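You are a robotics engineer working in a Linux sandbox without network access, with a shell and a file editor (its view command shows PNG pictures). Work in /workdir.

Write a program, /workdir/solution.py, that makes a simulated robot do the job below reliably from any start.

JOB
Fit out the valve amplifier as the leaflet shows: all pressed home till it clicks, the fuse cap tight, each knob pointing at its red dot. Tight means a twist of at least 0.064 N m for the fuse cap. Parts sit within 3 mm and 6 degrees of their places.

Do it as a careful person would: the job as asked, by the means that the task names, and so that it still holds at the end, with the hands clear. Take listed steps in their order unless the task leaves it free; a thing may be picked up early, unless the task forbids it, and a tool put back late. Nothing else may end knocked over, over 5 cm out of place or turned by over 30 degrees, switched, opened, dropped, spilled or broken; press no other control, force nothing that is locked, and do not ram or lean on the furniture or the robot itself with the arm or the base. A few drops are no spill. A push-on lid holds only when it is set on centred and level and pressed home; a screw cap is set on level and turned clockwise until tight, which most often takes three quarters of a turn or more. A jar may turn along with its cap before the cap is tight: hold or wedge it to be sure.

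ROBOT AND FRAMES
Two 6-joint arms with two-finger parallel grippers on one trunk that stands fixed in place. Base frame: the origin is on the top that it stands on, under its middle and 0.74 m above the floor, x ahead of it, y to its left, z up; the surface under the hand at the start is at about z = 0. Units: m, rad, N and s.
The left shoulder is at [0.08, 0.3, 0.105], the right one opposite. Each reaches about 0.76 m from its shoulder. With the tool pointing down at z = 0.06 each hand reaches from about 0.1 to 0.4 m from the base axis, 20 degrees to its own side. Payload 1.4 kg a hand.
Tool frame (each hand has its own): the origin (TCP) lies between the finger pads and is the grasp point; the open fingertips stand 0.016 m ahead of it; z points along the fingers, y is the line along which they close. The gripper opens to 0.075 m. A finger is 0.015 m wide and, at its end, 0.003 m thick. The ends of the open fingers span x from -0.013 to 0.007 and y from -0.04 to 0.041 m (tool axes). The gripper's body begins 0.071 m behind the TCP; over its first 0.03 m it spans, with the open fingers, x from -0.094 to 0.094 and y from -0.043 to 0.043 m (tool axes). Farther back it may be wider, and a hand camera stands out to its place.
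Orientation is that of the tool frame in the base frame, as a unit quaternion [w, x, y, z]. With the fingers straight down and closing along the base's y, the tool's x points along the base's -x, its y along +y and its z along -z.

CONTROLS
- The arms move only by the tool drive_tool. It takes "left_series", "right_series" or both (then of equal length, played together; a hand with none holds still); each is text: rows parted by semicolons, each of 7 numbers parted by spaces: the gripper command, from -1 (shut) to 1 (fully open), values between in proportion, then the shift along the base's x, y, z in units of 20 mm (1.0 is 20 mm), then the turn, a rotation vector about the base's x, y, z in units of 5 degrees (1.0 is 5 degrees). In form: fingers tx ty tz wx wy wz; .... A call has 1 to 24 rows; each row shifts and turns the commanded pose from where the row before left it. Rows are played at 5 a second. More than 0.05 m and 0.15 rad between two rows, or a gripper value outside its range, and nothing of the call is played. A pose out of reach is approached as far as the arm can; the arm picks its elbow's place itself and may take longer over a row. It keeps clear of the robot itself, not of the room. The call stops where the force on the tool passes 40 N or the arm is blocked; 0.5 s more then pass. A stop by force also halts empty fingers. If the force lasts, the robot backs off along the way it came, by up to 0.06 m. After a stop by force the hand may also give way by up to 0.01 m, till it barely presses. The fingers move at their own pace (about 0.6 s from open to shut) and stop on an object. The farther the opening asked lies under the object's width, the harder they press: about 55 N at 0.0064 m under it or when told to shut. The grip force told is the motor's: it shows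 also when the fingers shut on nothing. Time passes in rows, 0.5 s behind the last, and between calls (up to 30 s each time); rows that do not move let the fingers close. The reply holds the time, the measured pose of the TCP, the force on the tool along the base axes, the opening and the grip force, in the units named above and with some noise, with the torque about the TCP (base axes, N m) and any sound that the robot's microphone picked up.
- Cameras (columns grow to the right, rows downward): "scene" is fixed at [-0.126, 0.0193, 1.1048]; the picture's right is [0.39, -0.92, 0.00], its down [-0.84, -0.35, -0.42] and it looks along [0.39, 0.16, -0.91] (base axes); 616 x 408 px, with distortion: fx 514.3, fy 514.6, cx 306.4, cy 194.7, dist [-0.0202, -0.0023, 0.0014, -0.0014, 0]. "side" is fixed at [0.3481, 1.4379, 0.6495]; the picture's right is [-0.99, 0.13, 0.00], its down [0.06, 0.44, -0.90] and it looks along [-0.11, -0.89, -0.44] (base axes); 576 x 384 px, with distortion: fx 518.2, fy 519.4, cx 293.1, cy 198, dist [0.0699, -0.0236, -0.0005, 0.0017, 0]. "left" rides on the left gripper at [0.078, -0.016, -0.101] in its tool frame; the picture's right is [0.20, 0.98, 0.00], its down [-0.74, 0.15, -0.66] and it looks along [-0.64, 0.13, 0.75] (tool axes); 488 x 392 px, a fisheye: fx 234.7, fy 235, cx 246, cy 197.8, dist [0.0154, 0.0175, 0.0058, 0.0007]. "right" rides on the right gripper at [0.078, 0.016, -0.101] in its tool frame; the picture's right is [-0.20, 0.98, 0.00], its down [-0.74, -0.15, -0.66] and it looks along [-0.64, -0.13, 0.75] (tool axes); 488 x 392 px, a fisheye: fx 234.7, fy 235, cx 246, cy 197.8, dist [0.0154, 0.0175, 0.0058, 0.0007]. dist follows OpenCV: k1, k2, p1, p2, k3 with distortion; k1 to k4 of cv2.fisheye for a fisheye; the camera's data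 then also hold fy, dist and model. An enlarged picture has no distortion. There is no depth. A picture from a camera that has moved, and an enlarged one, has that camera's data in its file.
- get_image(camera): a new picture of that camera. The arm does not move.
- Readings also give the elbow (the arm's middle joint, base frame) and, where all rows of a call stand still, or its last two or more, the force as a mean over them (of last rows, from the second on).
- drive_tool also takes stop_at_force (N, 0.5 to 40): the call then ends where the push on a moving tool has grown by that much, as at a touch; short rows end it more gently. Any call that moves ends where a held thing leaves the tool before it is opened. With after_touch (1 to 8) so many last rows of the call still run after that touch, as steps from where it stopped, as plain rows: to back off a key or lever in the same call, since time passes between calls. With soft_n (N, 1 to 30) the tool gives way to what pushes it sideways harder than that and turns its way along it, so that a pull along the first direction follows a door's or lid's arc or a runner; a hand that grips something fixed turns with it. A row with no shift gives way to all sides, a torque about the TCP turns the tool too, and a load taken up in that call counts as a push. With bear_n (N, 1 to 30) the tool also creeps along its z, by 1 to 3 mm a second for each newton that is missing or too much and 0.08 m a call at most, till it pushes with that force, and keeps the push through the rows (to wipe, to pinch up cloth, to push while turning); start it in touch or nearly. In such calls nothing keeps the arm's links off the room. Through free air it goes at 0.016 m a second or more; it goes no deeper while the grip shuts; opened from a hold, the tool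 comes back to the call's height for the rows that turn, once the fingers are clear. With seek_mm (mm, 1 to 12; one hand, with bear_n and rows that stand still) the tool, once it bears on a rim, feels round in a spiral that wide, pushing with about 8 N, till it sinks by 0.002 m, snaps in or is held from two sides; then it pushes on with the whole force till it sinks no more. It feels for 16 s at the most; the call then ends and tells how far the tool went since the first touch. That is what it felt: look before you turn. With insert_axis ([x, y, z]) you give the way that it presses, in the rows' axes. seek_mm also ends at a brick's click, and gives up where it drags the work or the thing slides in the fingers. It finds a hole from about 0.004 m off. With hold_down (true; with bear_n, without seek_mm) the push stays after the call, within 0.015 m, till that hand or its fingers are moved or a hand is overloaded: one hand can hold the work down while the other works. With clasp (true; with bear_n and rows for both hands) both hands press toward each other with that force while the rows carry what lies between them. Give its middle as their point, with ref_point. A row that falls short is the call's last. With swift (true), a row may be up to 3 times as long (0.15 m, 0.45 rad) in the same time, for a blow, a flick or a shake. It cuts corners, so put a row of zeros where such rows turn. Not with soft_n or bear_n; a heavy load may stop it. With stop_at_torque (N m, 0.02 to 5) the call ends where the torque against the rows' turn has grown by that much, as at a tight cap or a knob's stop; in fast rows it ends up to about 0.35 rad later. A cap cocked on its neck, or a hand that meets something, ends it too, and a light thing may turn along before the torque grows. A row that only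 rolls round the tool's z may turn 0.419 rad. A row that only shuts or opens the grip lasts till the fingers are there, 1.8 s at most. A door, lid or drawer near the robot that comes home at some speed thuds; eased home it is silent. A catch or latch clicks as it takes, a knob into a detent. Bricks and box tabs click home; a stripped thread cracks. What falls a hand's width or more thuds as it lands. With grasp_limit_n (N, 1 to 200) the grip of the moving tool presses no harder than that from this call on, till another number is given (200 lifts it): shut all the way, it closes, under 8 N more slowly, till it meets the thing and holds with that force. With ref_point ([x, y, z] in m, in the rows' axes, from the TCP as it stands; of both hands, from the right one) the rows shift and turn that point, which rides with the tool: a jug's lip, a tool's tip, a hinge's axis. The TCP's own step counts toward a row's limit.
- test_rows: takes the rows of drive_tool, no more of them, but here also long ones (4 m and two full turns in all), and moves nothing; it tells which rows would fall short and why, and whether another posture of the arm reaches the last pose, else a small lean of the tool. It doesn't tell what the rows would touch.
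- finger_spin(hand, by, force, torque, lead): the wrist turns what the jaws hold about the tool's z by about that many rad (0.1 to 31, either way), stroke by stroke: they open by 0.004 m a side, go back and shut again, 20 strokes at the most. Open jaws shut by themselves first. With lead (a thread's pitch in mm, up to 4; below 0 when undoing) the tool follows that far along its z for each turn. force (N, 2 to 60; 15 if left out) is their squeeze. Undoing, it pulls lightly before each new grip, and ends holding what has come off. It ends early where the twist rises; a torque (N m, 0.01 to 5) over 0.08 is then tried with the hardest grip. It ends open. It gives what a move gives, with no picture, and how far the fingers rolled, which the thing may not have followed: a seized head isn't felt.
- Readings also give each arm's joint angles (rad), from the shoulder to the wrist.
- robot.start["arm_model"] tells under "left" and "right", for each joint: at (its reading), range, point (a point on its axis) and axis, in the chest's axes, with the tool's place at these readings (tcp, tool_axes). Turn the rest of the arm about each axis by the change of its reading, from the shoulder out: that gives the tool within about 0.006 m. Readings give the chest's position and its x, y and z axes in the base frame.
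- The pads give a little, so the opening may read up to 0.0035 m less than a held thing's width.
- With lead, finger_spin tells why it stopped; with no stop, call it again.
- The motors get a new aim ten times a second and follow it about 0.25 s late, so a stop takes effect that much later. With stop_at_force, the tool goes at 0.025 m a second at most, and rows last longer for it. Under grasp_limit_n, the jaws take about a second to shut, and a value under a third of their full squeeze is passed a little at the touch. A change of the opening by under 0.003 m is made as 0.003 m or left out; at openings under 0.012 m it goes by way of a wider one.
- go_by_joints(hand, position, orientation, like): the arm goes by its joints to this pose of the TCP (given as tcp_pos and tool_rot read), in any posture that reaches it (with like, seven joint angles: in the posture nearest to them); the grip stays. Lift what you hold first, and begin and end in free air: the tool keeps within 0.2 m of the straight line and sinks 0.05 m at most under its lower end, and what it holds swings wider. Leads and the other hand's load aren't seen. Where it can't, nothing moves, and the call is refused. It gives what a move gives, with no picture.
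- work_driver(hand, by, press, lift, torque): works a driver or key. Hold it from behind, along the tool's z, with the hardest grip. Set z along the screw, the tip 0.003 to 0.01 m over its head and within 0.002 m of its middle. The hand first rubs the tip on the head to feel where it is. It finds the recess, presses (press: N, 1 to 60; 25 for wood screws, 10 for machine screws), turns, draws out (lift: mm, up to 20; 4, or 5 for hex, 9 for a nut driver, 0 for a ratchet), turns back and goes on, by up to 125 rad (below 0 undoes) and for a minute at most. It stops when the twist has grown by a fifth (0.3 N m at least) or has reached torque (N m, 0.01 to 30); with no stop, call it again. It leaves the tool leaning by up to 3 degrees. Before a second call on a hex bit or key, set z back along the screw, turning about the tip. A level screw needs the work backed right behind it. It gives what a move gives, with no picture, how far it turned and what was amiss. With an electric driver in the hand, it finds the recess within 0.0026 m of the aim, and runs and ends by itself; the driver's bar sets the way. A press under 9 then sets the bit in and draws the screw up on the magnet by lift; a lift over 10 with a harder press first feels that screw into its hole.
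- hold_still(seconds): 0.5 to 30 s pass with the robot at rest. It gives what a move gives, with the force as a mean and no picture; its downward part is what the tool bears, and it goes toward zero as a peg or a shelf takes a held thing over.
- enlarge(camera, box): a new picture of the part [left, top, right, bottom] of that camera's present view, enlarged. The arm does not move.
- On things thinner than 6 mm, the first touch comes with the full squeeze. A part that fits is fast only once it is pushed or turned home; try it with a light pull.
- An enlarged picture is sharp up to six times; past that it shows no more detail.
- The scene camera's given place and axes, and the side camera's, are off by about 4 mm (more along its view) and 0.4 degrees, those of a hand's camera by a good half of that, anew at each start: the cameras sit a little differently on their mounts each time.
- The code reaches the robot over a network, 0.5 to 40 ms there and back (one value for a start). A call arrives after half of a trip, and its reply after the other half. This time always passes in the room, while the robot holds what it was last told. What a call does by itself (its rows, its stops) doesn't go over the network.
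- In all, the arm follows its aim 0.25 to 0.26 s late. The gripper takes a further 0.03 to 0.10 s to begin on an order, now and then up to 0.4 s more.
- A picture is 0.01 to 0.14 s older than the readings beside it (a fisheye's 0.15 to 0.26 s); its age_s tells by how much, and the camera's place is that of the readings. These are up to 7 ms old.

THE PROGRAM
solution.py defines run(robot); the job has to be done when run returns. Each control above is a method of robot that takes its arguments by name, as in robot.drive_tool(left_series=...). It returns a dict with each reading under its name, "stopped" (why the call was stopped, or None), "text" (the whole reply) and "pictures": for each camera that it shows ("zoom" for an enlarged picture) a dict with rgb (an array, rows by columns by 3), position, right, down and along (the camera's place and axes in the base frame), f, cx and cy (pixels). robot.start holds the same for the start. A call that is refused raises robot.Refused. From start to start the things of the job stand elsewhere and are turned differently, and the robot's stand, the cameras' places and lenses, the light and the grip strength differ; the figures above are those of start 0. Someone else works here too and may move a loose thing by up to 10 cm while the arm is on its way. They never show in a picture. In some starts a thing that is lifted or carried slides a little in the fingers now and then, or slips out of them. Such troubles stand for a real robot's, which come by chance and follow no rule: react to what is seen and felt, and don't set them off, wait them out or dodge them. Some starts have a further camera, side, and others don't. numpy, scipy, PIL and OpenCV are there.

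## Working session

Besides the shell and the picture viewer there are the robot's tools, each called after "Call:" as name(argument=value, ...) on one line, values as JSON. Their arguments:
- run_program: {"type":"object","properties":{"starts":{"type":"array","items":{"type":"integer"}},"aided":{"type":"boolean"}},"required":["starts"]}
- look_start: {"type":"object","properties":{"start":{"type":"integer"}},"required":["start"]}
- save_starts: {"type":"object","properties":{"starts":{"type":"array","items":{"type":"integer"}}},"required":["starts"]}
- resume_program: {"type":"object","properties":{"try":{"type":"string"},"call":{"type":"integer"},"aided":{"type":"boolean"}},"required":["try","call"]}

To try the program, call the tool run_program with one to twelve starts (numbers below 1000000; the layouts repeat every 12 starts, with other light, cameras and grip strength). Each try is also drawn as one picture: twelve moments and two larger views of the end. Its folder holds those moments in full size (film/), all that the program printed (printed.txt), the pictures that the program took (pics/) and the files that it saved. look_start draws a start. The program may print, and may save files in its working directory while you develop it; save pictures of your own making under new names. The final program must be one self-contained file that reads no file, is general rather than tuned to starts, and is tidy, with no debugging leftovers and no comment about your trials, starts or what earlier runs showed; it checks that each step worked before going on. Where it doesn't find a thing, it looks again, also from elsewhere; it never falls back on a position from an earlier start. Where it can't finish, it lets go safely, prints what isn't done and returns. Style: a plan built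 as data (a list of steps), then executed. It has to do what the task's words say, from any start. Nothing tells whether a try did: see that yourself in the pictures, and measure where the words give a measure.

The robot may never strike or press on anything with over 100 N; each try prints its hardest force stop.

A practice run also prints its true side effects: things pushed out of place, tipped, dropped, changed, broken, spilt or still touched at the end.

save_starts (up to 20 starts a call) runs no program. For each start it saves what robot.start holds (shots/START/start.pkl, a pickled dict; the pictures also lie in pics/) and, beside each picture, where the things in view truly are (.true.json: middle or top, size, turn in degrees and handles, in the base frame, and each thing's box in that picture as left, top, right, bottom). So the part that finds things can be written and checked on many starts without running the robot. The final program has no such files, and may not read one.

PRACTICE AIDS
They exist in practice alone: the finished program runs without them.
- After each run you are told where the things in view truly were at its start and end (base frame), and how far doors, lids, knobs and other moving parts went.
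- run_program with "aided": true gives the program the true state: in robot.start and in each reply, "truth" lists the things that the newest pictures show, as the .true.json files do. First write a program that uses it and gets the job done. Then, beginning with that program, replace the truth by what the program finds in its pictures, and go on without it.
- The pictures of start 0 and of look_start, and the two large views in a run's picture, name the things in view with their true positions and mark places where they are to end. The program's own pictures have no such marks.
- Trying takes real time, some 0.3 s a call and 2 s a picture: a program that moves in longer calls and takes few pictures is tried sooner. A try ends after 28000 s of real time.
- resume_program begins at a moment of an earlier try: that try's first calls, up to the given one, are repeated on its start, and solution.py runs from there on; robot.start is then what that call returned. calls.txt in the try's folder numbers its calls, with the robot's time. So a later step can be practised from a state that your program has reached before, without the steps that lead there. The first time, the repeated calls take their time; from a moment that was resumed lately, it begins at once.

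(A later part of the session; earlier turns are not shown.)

Call:
run_program(starts=[72,74,79,81], aided=true)

```text
start 72: the program ran to its end; ended at 3534 s after 1627 calls; force stops 0; side effects: none; picture: runs/028_start72/film.png
truly, at the start (base frame, m): valve amplifier chassis middle [0.293, 0.282, 0.057], turned -83.0 degrees; ceramic fuse middle [0.286, -0.048, 0.024], turned -59.0 degrees; output valve middle [0.137, 0.647, 0.015], turned -55.0 degrees; output valve middle [0.305, 0.585, 0.052], turned -90.0 degrees; rectifier valve middle [0.245, 0.515, 0.056], turned -90.0 degrees; preamp valve middle [0.18, 0.515, 0.042], turned -90.0 degrees; valve shield middle [0.309, 0.034, 0.052], turned -59.0 degrees; preamp valve middle [0.31, 0.515, 0.042], turned -90.0 degrees; valve shield middle [0.369, -0.065, 0.052], turned -59.0 degrees; pointer knob middle [0.203, -0.03, 0.029], turned -59.0 degrees; pointer knob middle [0.233, -0.08, 0.029], turned -59.0 degrees; pointer knob middle [0.263, -0.13, 0.029], turned -59.0 degrees; fuse cap middle [0.316, -0.097, 0.033], turned -59.0 degrees; pilot lens middle [0.256, 0.002, 0.029], turned -59.0 degrees; red band t-shirt middle [0.377, -0.272, 0.037], its own corners (two of the hem, then the upper outer ends) [[0.436, -0.247, 0.001], [0.386, -0.294, 0.001], [0.271, -0.261, 0.006], [0.351, -0.232, 0.001]], the middle of its top edge [0.363, -0.255, 0.073], 17% lying open; amplifier leaflet middle [0.556, 0.133, 0.133], turned -84.0 degrees
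truly, at the end (base frame, m): valve amplifier chassis middle [0.293, 0.282, 0.057], turned -83.0 degrees; ceramic fuse middle [0.286, -0.048, 0.024], turned -59.0 degrees; output valve middle [0.334, 0.344, 0.1], turned 46.0 degrees; output valve middle [0.341, 0.288, 0.1], turned -58.0 degrees; rectifier valve middle [0.348, 0.232, 0.104], turned -107.0 degrees; preamp valve middle [0.269, 0.362, 0.09], turned 177.0 degrees; valve shield middle [0.309, 0.034, 0.052], turned -59.0 degrees; preamp valve middle [0.311, 0.469, 0.01], turned -91.0 degrees; valve shield middle [0.369, -0.065, 0.052], turned -59.0 degrees; pointer knob middle [0.203, -0.03, 0.029], turned -59.0 degrees; pointer knob middle [0.233, -0.08, 0.029], turned -59.0 degrees; pointer knob middle [0.263, -0.13, 0.029], turned -59.0 degrees; fuse cap middle [0.316, -0.097, 0.033], turned -59.0 degrees; pilot lens middle [0.256, 0.002, 0.029], turned -59.0 degrees; valve block middle [0.247, 0.551, 0.01], turned -90.0 degrees
 0.7   0.01]) -> score 0.04 at [-221.  722.   -5.] axis [ 0.19 -0.82  0.53]
    vantage([-0.24  0.65  0.01]) -> left
    vantage([-0.24  0.65  0.01]) -> left
    vantage([-0.24  0.65  0.01]) -> left
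    examine(preamp valve, [-0.24  0.65  0.01]) -> score 0.06 at [-244.  675.   45.] axis [-0.05  0.8  -0.6 ]
    vantage([0.27 0.44 0.  ]) -> left
       fit#346 sight chassis @1606 share 0.66 n 1081 step [ 1.5 -0.8  1.6] [-0.2 -0.3 -0.2]
    search() -> like 0.21 left at [288. 468.  10.] axis [ 1.   -0.01 -0.  ]
    vantage([0.31 0.47 0.01]) -> left
       fit#347 sight chassis @1611 share 0.66 n 1156 step [-0.8 -0.1  0.2] [-0.2 -0.1  0.1]
    vantage([0.31 0.47 0.01]) -> left
       fit#348 sight valve block @1616 share 0.85 n 380 step [-0.5  1.6 -0.2] [ 0.2 -0.   0.1]
    vantage([0.31 0.47 0.01]) -> left
       fit#349 sight valve block @1621 share 0.76 n 474 step [-0.9  2.5  0.3] [0.4 0.1 0.2]
    examine(preamp valve, [0.31 0.47 0.01]) -> score 0.26 at [286. 467.  10.] axis [ 1.   -0.01 -0.02]
 hunt(preamp valve) -> [307.7 467.2   9.8] tilt 91 TRUE off [3.3 1.8 0.2] tilt 90
    choose() -> 
    choose() -> 
 rake(preamp valve) @1622 t 3468 cpu 1745
outer preamp valve: the preamp valve can't be reached
 back_off() @1622 t 3468 cpu 1747
    choose() -> 
    choose() -> 
 rake(preamp valve) @1626 t 3503 cpu 1772
outer preamp valve: the preamp valve can't be reached
 back_off() @1626 t 3503 cpu 1774
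Not done: outer preamp valve, inner shield, outer shield, fuse, fuse cap, tightening the fuse cap, pilot lens, left knob, middle knob, right knob
END calls 1627 t 3534.4 cpu 1774
....................................................................................................................................................................................................................................................................................................................................................................................................................................................................................................................................................................................................................................................................................................................................................................................................................................................................................................................................

start 74: the program ran to its end; ended at 7298 s after 2923 calls; force stops 0; side effects: none; picture: runs/028_start74/film.png
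truly, at the start (base frame, m): valve amplifier chassis middle [0.302, 0.084, 0.057], turned -99.0 degrees; ceramic fuse middle [0.241, -0.215, 0.024], turned -96.0 degrees; output valve middle [0.185, 0.385, 0.052], turned -90.0 degrees; output valve middle [0.305, 0.385, 0.052], turned -90.0 degrees; rectifier valve middle [0.245, 0.315, 0.056], turned -90.0 degrees; preamp valve middle [0.18, 0.315, 0.042], turned -90.0 degrees; valve shield middle [0.308, -0.164, 0.052], turned -96.0 degrees; preamp valve middle [0.31, 0.315, 0.042], turned -90.0 degrees; valve shield middle [0.297, -0.279, 0.052], turned -96.0 degrees; pointer knob middle [0.185, -0.151, 0.029], turned -96.0 degrees; pointer knob middle [0.179, -0.209, 0.029], turned -96.0 degrees; pointer knob middle [0.173, -0.267, 0.029], turned -96.0 degrees; fuse cap middle [0.235, -0.273, 0.033], turned -96.0 degrees; pilot lens middle [0.247, -0.158, 0.029], turned -96.0 degrees; valve block middle [0.245, 0.35, 0.01], turned -90.0 degrees; red band t-shirt middle [0.377, -0.473, 0.037], its own corners (two of the hem, then the upper outer ends) [[0.436, -0.447, 0.001], [0.386, -0.494, 0.001], [0.272, -0.461, 0.006], [0.351, -0.432, 0.001]], the middle of its top edge [0.365, -0.459, 0.076], 16% lying open
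truly, at the end (base frame, m): valve amplifier chassis middle [0.302, 0.084, 0.057], turned -99.0 degrees; output valve middle [0.358, 0.131, 0.101], turned -170.0 degrees; output valve middle [0.35, 0.076, 0.101], turned -138.0 degrees; rectifier valve middle [0.341, 0.02, 0.104], turned -102.0 degrees; preamp valve middle [0.22, 0.213, 0.01], turned -9.0 degrees; valve shield middle [0.308, -0.164, 0.052], turned -96.0 degrees; preamp valve middle [0.301, 0.167, 0.09], turned -52.0 degrees; valve shield middle [0.297, -0.279, 0.052], turned -96.0 degrees; pointer knob middle [0.185, -0.151, 0.029], turned -96.0 degrees; pointer knob middle [0.179, -0.209, 0.029], turned -96.0 degrees; pointer knob middle [0.173, -0.267, 0.029], turned -96.0 degrees; fuse cap middle [0.235, -0.273, 0.033], turned -96.0 degrees; pilot lens middle [0.247, -0.158, 0.029], turned -96.0 degrees
 0.1 -0.1 -0.1]
    vantage([0.56 0.2  0.01]) -> left
       fit#515 sight valve block @2883 share 0.00 n 0 step [0. 0. 0.] [0. 0. 0.]
    examine(preamp valve, [0.56 0.2  0.01]) -> score 0.06 at [569. 148.  18.] axis [ 0.1   1.   -0.02]
    vantage([0.07 0.63 0.  ]) -> left
    search() -> like 0.11 left at [-110.  665.   11.] axis [0.01 1.   0.04]
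    vantage([-0.09  0.15  0.  ]) -> left
    search() -> like 0.09 left at [111. 463.   9.] axis [-0.34 -0.94 -0.  ]
    vantage([ 0.07 -0.01  0.  ]) -> right
       fit#516 sight chassis @2899 share 0.66 n 935 step [-0.1 -0.8 -0.8] [-0.2 -0.1  0.2]
    search() -> like 0.17 right at [216. 192.  10.] axis [ 0.16  0.99 -0.01]
    vantage([0.22 0.21 0.01]) -> left
       fit#517 sight chassis @2908 share 0.72 n 755 step [-0.6  0.6  0.3] [ 0.2 -0.2 -0. ]
    vantage([0.22 0.21 0.01]) -> left
       fit#518 sight valve block @2912 share 0.45 n 474 step [-0.2 -1.2 -0. ] [-0.4  0.4 -0. ]
    vantage([0.22 0.21 0.01]) -> left
       fit#519 sight valve block @2916 share 0.83 n 220 step [0.2 1.3 0.3] [ 0.1 -0.   0. ]
    examine(preamp valve, [0.22 0.21 0.01]) -> score 0.27 at [215. 192.   9.] axis [0.16 0.99 0.01]
 hunt(preamp valve) -> [218.4 213.1   9.2] tilt 89 TRUE off [ 1.6 -0.1  0.8] tilt 90
    choose() -> 
    choose() -> 
 rake(preamp valve) @2917 t 7256 cpu 3347
outer preamp valve: the preamp valve can't be reached
 back_off() @2917 t 7256 cpu 3358
Not done: outer preamp valve, inner shield, outer shield, fuse, fuse cap, tightening the fuse cap, pilot lens, left knob, middle knob, right knob
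END calls 2923 t 7298.0 cpu 3358
....................................................................................................................................................................................................................................................................................................................................................................................................................................................................................................................................................................................................................................................................................................................................................................................................................................................................................................................................

start 79: the program ran to its end; ended at 18566 s after 5983 calls; force stops 0; side effects: none; picture: runs/028_start79/film.png
truly, at the start (base frame, m): valve amplifier chassis middle [0.24, 0.085, 0.057], turned 79.0 degrees; ceramic fuse middle [0.283, -0.254, 0.024], turned -87.0 degrees; output valve middle [0.161, 0.449, 0.015], turned 72.0 degrees; output valve middle [0.305, 0.385, 0.052], turned -90.0 degrees; rectifier valve middle [0.245, 0.315, 0.056], turned -90.0 degrees; preamp valve middle [0.18, 0.315, 0.042], turned -90.0 degrees; valve shield middle [0.342, -0.193, 0.052], turned -87.0 degrees; preamp valve middle [0.31, 0.315, 0.042], turned -90.0 degrees; valve shield middle [0.347, -0.309, 0.052], turned -87.0 degrees; pointer knob middle [0.218, -0.2, 0.029], turned -87.0 degrees; pointer knob middle [0.221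, -0.258, 0.029], turned -87.0 degrees; pointer knob middle [0.224, -0.315, 0.029], turned -87.0 degrees; fuse cap middle [0.286, -0.312, 0.033], turned -87.0 degrees; pilot lens middle [0.28, -0.197, 0.029], turned -87.0 degrees; amplifier parts board middle [0.283, -0.254, 0.01], turned -87.0 degrees; valve block middle [0.245, 0.35, 0.01], turned -90.0 degrees
truly, at the end (base frame, m): valve amplifier chassis middle [0.24, 0.085, 0.057], turned 79.0 degrees; ceramic fuse middle [0.283, -0.254, 0.024], turned -87.0 degrees; output valve middle [0.18, 0.494, 0.015], turned -104.0 degrees; output valve middle [0.305, 0.385, 0.052], turned -90.0 degrees; rectifier valve middle [0.133, 0.415, 0.018], turned 138.0 degrees; preamp valve middle [0.106, 0.315, 0.01], turned -179.0 degrees; valve shield middle [0.342, -0.193, 0.052], turned -87.0 degrees; preamp valve middle [0.31, 0.315, 0.042], turned -90.0 degrees; valve shield middle [0.347, -0.309, 0.052], turned -87.0 degrees; pointer knob middle [0.218, -0.2, 0.029], turned -87.0 degrees; pointer knob middle [0.221, -0.258, 0.029], turned -87.0 degrees; pointer knob middle [0.224, -0.315, 0.029], turned -87.0 degrees; fuse cap middle [0.286, -0.312, 0.033], turned -87.0 degrees; pilot lens middle [0.28, -0.197, 0.029], turned -87.0 degrees
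0.3 -0.8  0.2] [-0.1 -0.  -0.1]
    examine(preamp valve, [0.22 0.36 0.03]) -> score 0.09 at [185. 402.  60.] axis [-0.23 -0.81 -0.53]
    vantage([ 0.02 -0.    0.  ]) -> right
       fit#749 sight chassis @5943 share 0.70 n 1067 step [0.3 0.5 0.3] [0.1 0.1 0. ]
    search() -> like 0.11 right at [ 40. 200.  11.] axis [-0.02  1.   -0.03]
    vantage([-0.14  0.48  0.  ]) -> left
    search() -> like 0.13 left at [-165.  639.   -0.] axis [-0.26  0.96 -0.05]
    vantage([-0.14 -0.    0.  ]) -> right
       fit#750 sight valve block @5959 share 0.70 n 382 step [-1.1 -0.4  2.4] [-0.1  0.4 -0. ]
    search() -> like 0.17 right at [-118.  128.   10.] axis [-0.22  0.98  0.02]
    vantage([-0.12  0.15  0.01]) -> left
    vantage([-0.12  0.15  0.01]) -> left
   !5978 drive_tool ["right hand out of reach, approached as far as the arm can: row 4 (row 4: the arm would meet the robot's body; short by 0.007 m and 0.017 rad)"]
   !5979 drive_tool ["right hand out of reach, approached as far as the arm can: row 1 (row 1: the arm would meet the robot's body; short by 0.026 m and 0.07 rad)"]
   !5980 drive_tool ["right hand out of reach, approached as far as the arm can: row 1 (row 1: the arm would meet the robot's body; short by 0.026 m and 0.07 rad)"]
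rectifier valve: the right arm does not get there
 back_off() @5980 t 18553 cpu 10062
Not done: rectifier valve, middle output valve, left output valve, inner preamp valve, outer preamp valve, inner shield, outer shield, fuse, fuse cap, tightening the fuse cap, pilot lens, left knob, middle knob, right knob
END calls 5983 t 18565.5 cpu 10062
....................................................................................................................................................................................................................................................................................................................................................................................................................................................................................................................................................................................................................................................................................................................................................................................................................................................................................................................................

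start 81: the program ran to its end; ended at 3284 s after 1392 calls; force stops 2, the hardest at 41 N; side effects: none; picture: runs/028_start81/film.png
truly, at the start (base frame, m): valve amplifier chassis middle [0.291, -0.221, 0.057], turned -74.0 degrees; ceramic fuse middle [0.267, -0.551, 0.024], turned -110.0 degrees; output valve middle [0.125, 0.148, 0.015], turned -43.0 degrees; output valve middle [0.305, 0.085, 0.052], turned -90.0 degrees; rectifier valve middle [0.245, 0.015, 0.056], turned -90.0 degrees; preamp valve middle [0.18, 0.015, 0.042], turned -90.0 degrees; valve shield middle [0.346, -0.518, 0.052], turned -110.0 degrees; preamp valve middle [0.31, 0.015, 0.042], turned -90.0 degrees; valve shield middle [0.306, -0.627, 0.052], turned -110.0 degrees; pointer knob middle [0.229, -0.476, 0.029], turned -110.0 degrees; pointer knob middle [0.209, -0.53, 0.029], turned -110.0 degrees; pointer knob middle [0.189, -0.585, 0.029], turned -110.0 degrees; fuse cap middle [0.248, -0.606, 0.033], turned -110.0 degrees; pilot lens middle [0.287, -0.497, 0.029], turned -110.0 degrees; blue shorts middle [0.414, 0.347, 0.031], its own corners (two of the hem, then the upper outer ends) [[0.381, 0.294, 0.001], [0.481, 0.255, 0.001], [0.483, 0.431, 0.001], [0.352, 0.374, 0.002]], the middle of its top edge [0.329, 0.432, 0.001], 20% lying open; amplifier leaflet middle [0.566, -0.413, 0.133], turned -95.0 degrees
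truly, at the end (base frame, m): valve amplifier chassis middle [0.291, -0.221, 0.057], turned -74.0 degrees; ceramic fuse middle [0.267, -0.551, 0.024], turned -110.0 degrees; output valve middle [0.322, -0.154, 0.101], turned -113.0 degrees; output valve middle [0.337, -0.207, 0.1], turned 119.0 degrees; rectifier valve middle [0.353, -0.262, 0.104], turned -83.0 degrees; preamp valve middle [0.187, -0.063, 0.01], turned 106.0 degrees; valve shield middle [0.346, -0.518, 0.052], turned -110.0 degrees; preamp valve middle [0.315, 0.011, 0.042], turned -89.0 degrees; valve shield middle [0.306, -0.627, 0.052], turned -110.0 degrees; pointer knob middle [0.229, -0.476, 0.029], turned -110.0 degrees; pointer knob middle [0.209, -0.53, 0.029], turned -110.0 degrees; pointer knob middle [0.189, -0.585, 0.029], turned -110.0 degrees; fuse cap middle [0.248, -0.606, 0.033], turned -110.0 degrees; pilot lens middle [0.287, -0.497, 0.029], turned -110.0 degrees
e) @1362 t 3136 cpu 1477
       fit#283 sight chassis @1370 share 0.48 n 1154 step [-0.5 -0.7 -3. ] [-0.3  0.5  0.3]
       fit#284 sight preamp valve 3 @1370 share 0.39 n 610 step [-1.  -4.3  1.3] [-0.9 -1.   0. ]
   see_loose(left, preamp valve) -> [186.3 -63.9  10.5] tilt 89 TRUE off [ 0.7  0.9 -0.5] tilt 90 tips [185.5 -68.8  96.2]
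       fit#285 sight chassis @1377 share 0.39 n 1054 step [-0.5 -1.2 -4.5] [-0.1  0.4  0.1]
       fit#286 sight preamp valve 3 @1377 share 0.40 n 608 step [0.1 0.1 0.3] [ 0.1  0.  -0. ]
   see_loose(left, preamp valve) -> [186.5 -63.8  10.4] tilt 89 TRUE off [ 0.5  0.8 -0.4] tilt 90 tips [187.1 -72.1  54.3]
   !1378 drive_tool ['stopped in row 3 (left hand): the force on the tool passed its limit at 41 N (the readings are from after the stop); the commanded pose is now the measured one']
inner preamp valve: the left arm was stopped: stopped in row 3 (left hand): the force on the tool passed its limit at 41 N (the readings are from after the stop); the commanded pose is now the measured one
 back_off() @1378 t 3194 cpu 1492
    choose() -> 
    choose() -> 
 rake(preamp valve) @1382 t 3202 cpu 1522
inner preamp valve: the preamp valve can't be reached
 back_off() @1382 t 3202 cpu 1534
    choose() -> 
    choose() -> 
 rake(preamp valve) @1386 t 3238 cpu 1561
inner preamp valve: the preamp valve can't be reached
 back_off() @1386 t 3238 cpu 1572
Not done: inner preamp valve, outer preamp valve, inner shield, outer shield, fuse, fuse cap, tightening the fuse cap, pilot lens, left knob, middle knob, right knob
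END calls 1392 t 3283.5 cpu 1572
....................................................................................................................................................................................................................................................................................................................................................................................................................................................................................................................................................................................................................................................................................................................................................................................................................................................................................................................................
```

```bash
cd /workdir; ls; wc -l src/*.py; cat mk.sh; ls dev; ls runs | tail -20
```

```text
__pycache__
dev
mk.sh
pics
runs
shots
solution.py
src
start0
   126 src/a_geometry.py
   148 src/b_shape.py
   246 src/c_vision.py
   188 src/d_models.py
   133 src/e_kinematics.py
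   175 src/f_arm.py
   202 src/g_bench.py
   312 src/h1_find.py
   375 src/h2_handle.py
   267 src/i_work.py
  2172 total
#!/bin/sh
cd /workdir; cat src/[a-y]*.py dev/hooks.py "$@" > solution.py; python -m py_compile solution.py
an1.py
an2.py
ba.py
base0.py
c1.py
c2.py
c3.py
cal_c.py
cal_f.py
cal_models.py
cal_p2.py
cal_parts.py
cap1.py
ch.py
dl.py
drop.py
e1.py
e2.py
e3.py
ed.py
ex.py
ex2.py
f1.py
f2.py
f3.py
f4.py
f5.py
f6.py
f7.py
fallback_027.py
fing0.py
hooks.py
kin0.py
lib.py
m1.py
m2.py
m3.py
m4.py
m5.py
mont.py
ortho.py
p1.py
pl.py
pl2.py
pl3.py
pv.py
rf.py
s1.py
s2.py
s3.py
s4.py
s5.py
s6.py
s7.py
s8.py
s9.py
sideview.py
truth.py
v.py
x1.py
x10.py
x11.py
x2.py
x3.py
x4.py
x5.py
x6.py
x7.py
x8.py
x9.py
024_start55
024_start56
024_start57
024_start58
024_start59
025_start60
025_start62
026_start61
026_start63
026_start64
026_start67
026_start68
026_start69
027_start100
027_start101
027_start102
028_start72
028_start74
028_start79
028_start81
```

```bash
cd /workdir; cat src/h1_find.py
```

```text
# ---------------------------------------------------------------- finding things

View = namedtuple("View", "camera picture eye arm")
Find = namedtuple("Find", "likeness view close pose rest")
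Look = namedtuple("Look", "picture eye covers")
Guess = namedtuple("Guess", "score pose spread", defaults=(None, None))
LOOSE = spread_of((5, 5, 7), (2, 2, 3))
ASTRAY = spread_of((12, 12, 12), (10, 10, 10))
BENCH_AREA = np.array([(0.05, -0.75), (0.5, 0.75)])


def around(point, reach):
    return np.array([point[:2] - reach, point[:2] + reach])


def overlap(a, b):
    return np.array([np.maximum(a[0], b[0]), np.minimum(a[1], b[1])])


def distinct(guesses, part_kind, most):
    """The best few guesses at a part's pose that differ from each other."""
    kept, seen = [], []
    for guess in sorted(guesses, key=lambda guess: -guess.score):
        ends = apply(guess.pose @ middle(part_kind), np.outer((-0.03, 0.03), UP))
        if len(kept) < most and all(norm(ends - other).max() > 0.009 for other in seen):
            kept.append(guess)
            seen.append(ends)
    return kept


def cross_check(looks, part_kind, guess):
    """Follows a guess from the first look through the others and back."""
    ray = unit(apply(inv(guess.pose), looks[0].eye[:3, 3]))
    pose, spread, scores = guess.pose, guess.spread + np.pad(np.outer(ray, ray), (0, 3)) * 0.015 ** 2, []
    for picture, eye, covers in looks[1:] + looks[:1]:
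        spread = spread + spread_of((1.5, 1.5, 1.5), (1.5, 1.5, 1.5))
        fit = fit_shape([picture], part_kind.shape, inv(eye) @ pose, spread, covers)
        pose, spread = eye @ fit.pose, fit.spread
        scores.append(likeness(picture, part_kind.shape, fit.pose, covers))
    return Guess(np.mean(scores), pose)


def at_rest(part, pose):
    """A found pose, set square onto what bears it where it nearly is so, and the doubt about its place."""
    axis, centre = pose[:3, 2], (pose @ middle(part.kind))[:3, 3]
    if part.kind is FUSE:
        axis = axis * np.sign(axis @ (part.pose[:3, 2] + 3 * UP))
    tilt, sizes = np.arccos(axis[2].clip(-1, 1)), np.array([3 * MM, 3 * MM, 4 * DEG, 2 * MM, 2 * DEG, 2 * DEG])
    square = np.round(tilt / (90 * DEG)) * 90 * DEG
    if abs(tilt - square) < 7 * DEG and (part.kind.low == 0 or square == 0):
        tilt, sizes[4:] = square, 0.5 * DEG
        for level in LEVELS + (tipped(part.kind, tilt) @ middle(part.kind))[2, 3]:
            if abs(level - centre[2]) < 0.005:
                centre[2], sizes[3] = level, 0.7 * MM
    return frame(turn(2, np.arctan2(axis[1], axis[0])) @ turn(1, tilt), centre) @ inv(middle(part.kind)), sizes


class Scout:
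    """The robot as it moves its arms about and looks for things."""

    def __init__(self, robot):
        self.robot, self.belief = robot, Belief()
        self.arms = [Arm(robot, side, self.belief) for side in ("left", "right")]
        self.bench, self.doubts, self.memory = Bench(self.belief), [BOARD, BLOCK], None

    def way_to(self, arm, goal):
        held = [np.pad(skin(part.kind, part.pose), ((0, 0), (0, 1))) for part in self.bench.parts_on(arm)]
        balls = np.concatenate([hand_balls(max(arm.opening, arm.width)), *held])
        return route(arm, goal, balls, self.bench.obstacles(arm))

    def travel(self, arm, goal):
        for _ in range(3):
            way = self.way_to(arm, goal)
            if way is None:
                raise Failure(f"the {arm.side} arm has no free way")
            arm.glide(*way)
            if abs(arm.q - goal).max() < 0.12:
                return
        raise Failure(f"the {arm.side} arm does not get there")

    def park(self, but=None):
        for arm in self.arms:
            if arm is not but and abs(arm.q - arm.parked).max() > 0.15:
                self.travel(arm, arm.parked)

    def overview(self):
        self.park()
        return Camera(self.robot, "scene").wide()

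    def vantage(self, spot, eyes=()):
        """Takes a hand to where it looks down on a spot from well above and not from these eyes. Gives that arm."""
        options, R = [], pointing(YAWS[:, None], np.arange(-45, 31, 15) * DEG).reshape(-1, 3, 3)
        ring = spot + 0.08 * turn(2, YAWS)[:, 0]
        for arm, far, across, down in itertools.product(self.arms, (0.27, 0.34), (-0.4, 0, 0.4), (-0.5, -0.25)):
            sight = unit(arm.mount[:3, :3] @ (across, down, 1))
            tools, rays = frame(R, spot - R @ (arm.mount[:3, 3] + sight * far)), R @ sight
            cost = rate(arm, tools, [0], OPEN, self.bench.obstacles(arm), ring) + 3 * norm(spot - arm.base)
            cost += sum(8 * np.exp(-(norm(rays - unit(spot - eye[:3, 3])) / 0.45) ** 2) for eye in eyes)
            cost += 6 * self.bench.hidden(spot + 0.005 * UP, spot - rays * far)
            cost += np.where((tools[:, 2, 3] > spot[2] + 0.1) & (tools[:, 2, 3] > 0.14) & (rays[:, 2] < -0.7),
                             abs(across) - 5 * far - 2 * down + 3 * rays[:, 2], np.inf)
            options.append((cost.min(), arm, arm.posture_for(tools[np.argmin(cost)])))
        for cost, arm, posture in sorted(options, key=lambda option: option[0]):
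            if np.isfinite(cost) and self.way_to(arm, posture):
                self.park(but=arm)
                if not self.bench.parts_on(arm):
                    arm.opening = OPEN
                self.travel(arm, posture)
                arm.wait()
                return arm

    def fixed_views(self, area):
        self.park()
        for name in ("scene", "side"):
            if name in self.robot.start["pictures"]:
                camera = Camera(self.robot, name)
                picture = camera.wide()
                yield View(camera, picture, picture.pose, None), area

    def hand_views(self, area):
        """Views from above that cover an area, from its middle outward."""
        middle, counts = area.mean(0), np.maximum(np.round((area[1] - area[0]) / 0.32 - 0.5), 0)
        spots = middle + 0.16 * np.array(list(itertools.product(*[np.arange(-n, n + 1) for n in counts])))
        spots = np.unique(np.minimum(spots, (0.34, np.inf)), axis=0)
        for spot in spots[np.argsort(norm(spots - middle))]:
            arm = self.vantage(np.r_[spot, 0])
            if arm:
                picture = arm.camera.wide()
                self.bench.take_bearings(arm, picture)
                yield View(arm.camera, picture, arm.eye, arm), overlap(area, around(spot, 0.3))

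    def search(self, view, shape, options, but):
        """The best likeness of a shape in a view. The options are (rest, area, yaws, whether a pose is possible)."""
        back, covers = inv(view.eye), self.bench.covers(view.eye, view.arm, but)
        large = np.ptp(shape.creases[:, 0], axis=0).max() > 0.15
        hints = [(score, flat(*place), rest, possible) for rest, area, yaws, possible in options for score, *place
                 in scan(view.picture, view.eye, shape, rest, area, yaws, 2.5 if large else 1.6)]
        tried = []
        for _, place, rest, possible in sorted(hints, key=lambda hint: -hint[0]):
            pose = place @ rest
            if len(tried) < 30 and possible(pose) and all(
                    norm(pose[:3, 3] - other[:3, 3]) > 0.008 or norm(pose[:3, :3] - other[:3, :3]).max() > 0.25
                    for other in (done @ its_rest for _, done, its_rest in tried)):
                fit = settle([view.picture], shape, back @ pose, back @ pose, LOOSE, covers, (2.5, 1.6, 1.0, 0.8))
                tried.append((likeness(view.picture, shape, fit.pose, covers), place, rest))
        tried.sort(key=lambda hint: -hint[0])
        best, looked = Find(0.0, view, None, None, None), []
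        for clear, place, rest in tried:
            if len(looked) < 3 and clear > 0.7 * tried[0][0] and all(norm(place[:3, 3] - p) > 0.02 for p in looked):
                looked.append(place[:3, 3])
                close = view.camera.close_up(view.picture, apply(back @ place @ rest, 1.2 * shape.creases[:, 0]), 370)
                for quarter in range(4):
                    pose = fit_shape([close], shape, back @ place @ flat(0, 0, quarter * np.pi / 2) @ rest, LOOSE, covers).pose
                    best = max(best, Find(likeness(close, shape, pose, covers), view, close, pose, rest), key=lambda f: f[0])
        return best

    def learn(self, body, find):
        """Takes a found body's place into the belief."""
        view = find.view
        place = place_of(view.eye @ find.pose @ inv(body.rest))
        if view.arm and body is not LEAFLET:
            self.bench.add(body, place, (0.03, 0.03, 8 * DEG))
            self.bench.sight(view.arm, body, [view.picture, find.close], start=find.pose)
        else:
            far = norm(find.pose[:3, 3])
            doubt = (0.003 + 0.006 * far) * far / view.eye[2, 3]
            self.bench.add(body, place, (doubt, doubt, 1.5 * DEG))

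    def locate(self, body, area):
        """Looks for a large body with the fixed cameras, then with the hands'. Tells whether it was found."""
        def possible(pose):
            points = apply(pose, [(x, y, -0.005) for x in (-0.05, 0, 0.05) for y in (-0.06, 0, 0.06)])
            return self.bench.gap(points, but).min() > 0

        but = [body] + [other for other in self.bench.bodies if other.clear is None]
        for view, part_of_area in itertools.chain(self.fixed_views(area), self.hand_views(area)):
            find = self.search(view, self.bench.dressed(body), [(body.rest, part_of_area, YAWS, possible)], but)
            if find.likeness > body.clear:
                self.learn(body, find)
                return True
        return False

    def look_over(self, body):
        """Looks at a stand from above. Finds it anew if it has been moved, and notes which parts are gone from it."""
        for enough in (0.33, 0.25):
            spot = self.bench.pose(body)[:3, 3]
            arm = self.vantage(spot)
            wide = arm and arm.camera.wide()
            if arm and self.bench.sight(arm, body, [wide], enough=enough):
                break
            if not self.locate(body, around(spot, 0.16)):
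                raise Missing(f"the {body.name} is nowhere to be seen")
        else:
            raise Failure(f"the {body.name} can't be seen from above")
        for part in self.bench.parts_on(body):
            if not part.fitted:
                close = arm.camera.close_up(wide, skin(part.kind, inv(arm.eye) @ self.bench.pose_of(part)))
                if not self.bench.gauge(arm, part, [close])[0]:
                    self.bench.lose(part)

    def rests(self, part_kind, area):
        """Where and how a loose part may stand or lie within an area, as options for a search."""
        def borne(level):
            def possible(pose):
                points = apply(pose, np.outer(np.array([0.15, 0.5, 0.85]) * part_kind.high, UP))
                gaps = self.bench.gap(np.r_[points, [(*points[1, :2], level - 0.002)]])
                return gaps[:3].min() > 0 > gaps[3]
            return possible

        options = []
        for body in (TABLE, *STANDS):
            level, region = body.rest[2, 3], area
            if body is not TABLE:
                points = apply(self.bench.pose(body), body.shape.creases[:, 0])[:, :2]
                region = overlap(area, (points.min(0), points.max(0)))
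            options.append((above(tipped(part_kind, 90 * DEG), level), region, YAWS, borne(level)))
            if part_kind.low == 0 or body is BLOCK:
                options.append((shift(0, 0, level), region, YAWS[:1], borne(level)))
        return options

    def glimpses(self, part, reach):
        """Spots at which wide views from the hands show something like a part, within reach of where it was."""
        for view, area in self.hand_views(around(part.pose[:3, 3], reach)):
            find = self.search(view, part.kind.shape, self.rests(part.kind, area), [])
            if find.likeness > 0.13:
                yield (view.eye @ find.pose @ middle(part.kind))[:3, 3]

    def changes(self, part):
        """The spots that look changed to the scene camera, and the one under the part's last pose: the likeliest first."""
        picture, start = self.overview(), (part.pose @ middle(part.kind))[:3, 3]
        change = picture.tones - self.memory.tones
        change = norm(cv2.GaussianBlur(change - np.median(change, (0, 1)), (0, 0), 0.8) * (1, 0.6, 0.6))
        change = np.clip(change - 0.05 - 3 * np.median(change), 0, 0.2)
        for arm in self.arms:
            joints = apply(inv(picture.pose), [F[:3, 3] for F in chain(arm.base, arm.q)])
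            for point in np.linspace(joints[:-1], joints[1:], 8).reshape(-1, 3):
                cv2.circle(change, picture.project(point).astype(int), int(0.075 * picture.data["f"] / point[2]), 0, -1)
        size = 0.3 * length(part.kind) * picture.data["f"] / picture.pose[2, 3]
        below = self.bench.landing(start, -UP, part.kind.radius)
        found = [(2 * (start - below)[2] - length(part.kind), below)]
        for _ in range(10):
            _, mass, _, pixel = cv2.minMaxLoc(cv2.GaussianBlur(change, (0, 0), size) * 2 * np.pi * size ** 2)
            cv2.circle(change, pixel, int(2.2 * size + 8), 0, -1)
            spot = self.bench.landing(picture.pose[:3, 3], picture.pose[:3, :3] @ picture.ray(pixel), part.kind.radius)
            if mass > 0.3:
                found.append((norm((spot - start)[:2]) + 0.1 * size / mass, spot))
        yield from (spot for _, spot in sorted(found, key=lambda pair: pair[0]))

    def guess_poses(self, look, part_kind, spot):
        """The few poses near a spot, at any tilt, in which a part best fits one close picture."""
        (picture, eye, covers), shape, guesses = look, part_kind.shape, []
        grain = round(max(0.12 * part_kind.radius, 0.8 * MM) * picture.data["f"] / norm(spot - eye[:3, 3]), 1)
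        for tilt in np.arange(0, 121 if part_kind.low else 181, 30) * DEG:
            for level in spot[2] + np.array((-0.01, 0.015) if length(part_kind) > 0.04 else (0,)):
                rest = frame(turn(1, tilt), (0, 0, level)) @ inv(middle(part_kind))
                found = scan(picture, eye, shape, rest, around(spot, 0.035), YAWS if np.sin(tilt) > 0.1 else [0], grain)
                guesses += [Guess(score, flat(*place) @ rest) for score, *place in found]
        guesses = [guess for guess in distinct(guesses, part_kind, 150) if self.bench.room(part_kind, guess.pose) > -0.008]
        fits = [settle([picture], shape, pose, pose, ASTRAY, covers, (3.5, 2.5, 1.6, 1.0, 0.8))
                for pose in (inv(eye) @ guess.pose for guess in guesses[:40])]
        return distinct([Guess(likeness(picture, shape, fit.pose, covers), eye @ fit.pose, fit.spread) for fit in fits],
                        part_kind, 6)

    def examine(self, part_kind, spot):
        """Looks closely at a spot from three sides and gives the best guess at a part there."""
        looks, ring = [], spot + (0.025 + length(part_kind) / 2) * turn(2, YAWS)[:, 0]
        while len(looks) < 3 and (arm := self.vantage(spot, [look.eye for look in looks])):
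            wide = arm.camera.wide()
            self.bench.take_bearings(arm, wide)
            close = arm.camera.close_up(wide, apply(inv(arm.eye), ring), 370)
            close.faintest /= 2
            looks.append(Look(close, arm.eye, self.bench.covers(arm.eye, arm)))
        guesses = [Guess(0.0)]
        for k, look in enumerate(looks):
            for guess in self.guess_poses(look, part_kind, spot):
                score, pose, _ = cross_check(looks[k:] + looks[:k], part_kind, guess)
                faults = (self.bench.room(part_kind, pose) < 0, self.bench.gap(skin(part_kind, pose)).min() > 0.008,
                          norm((pose @ middle(part_kind))[:3, 3] - spot) > 0.06)
                guesses.append(Guess(score - 0.1 * np.sum(faults), pose))
        return max(guesses, key=lambda guess: guess.score)

    def hunt(self, part):
        """Looks for a lost part: where the scene has changed, then all round where it was, then farther off."""
        best, examined, wary = Guess(0.0), [], 0.05 * min(part.times_found, 2)
        for spots, enough in ((self.changes(part), 0.18 + wary), (self.glimpses(part, 0.2), 0.17 + wary),
                              (self.glimpses(part, 0.36), 0.16)):
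            for spot in spots:
                if all(norm(spot - other) > 0.02 for other in examined):
                    examined.append(spot)
                    best = max(best, self.examine(part.kind, spot), key=lambda guess: guess.score)
                    if best.score > 0.21 + wary:
                        break
            if best.score > enough:
                part.times_found += 1
                return self.bench.single_out(part, *at_rest(part, best.pose))
        raise Missing(f"the {part.kind.name} is nowhere to be seen")

    def survey(self):
        """Lifts the arms out of the way, gauges the hands' cameras and finds what stands on the table."""
        for arm in self.arms:
            arm.glide(np.r_[arm.q[0], RAISED, 0, 0])
            for opening in (0.045, OPEN):
                arm.set_opening(opening)
                arm.wait()
                arm.find_mount()
            arm.glide(arm.parked)
        for body in STANDS:
            if not self.locate(body, BENCH_AREA):
                raise Missing(f"the {body.name} is nowhere to be seen")
        self.locate(LEAFLET, np.array([(0.4, -0.75), (0.7, 0.75)]))
```

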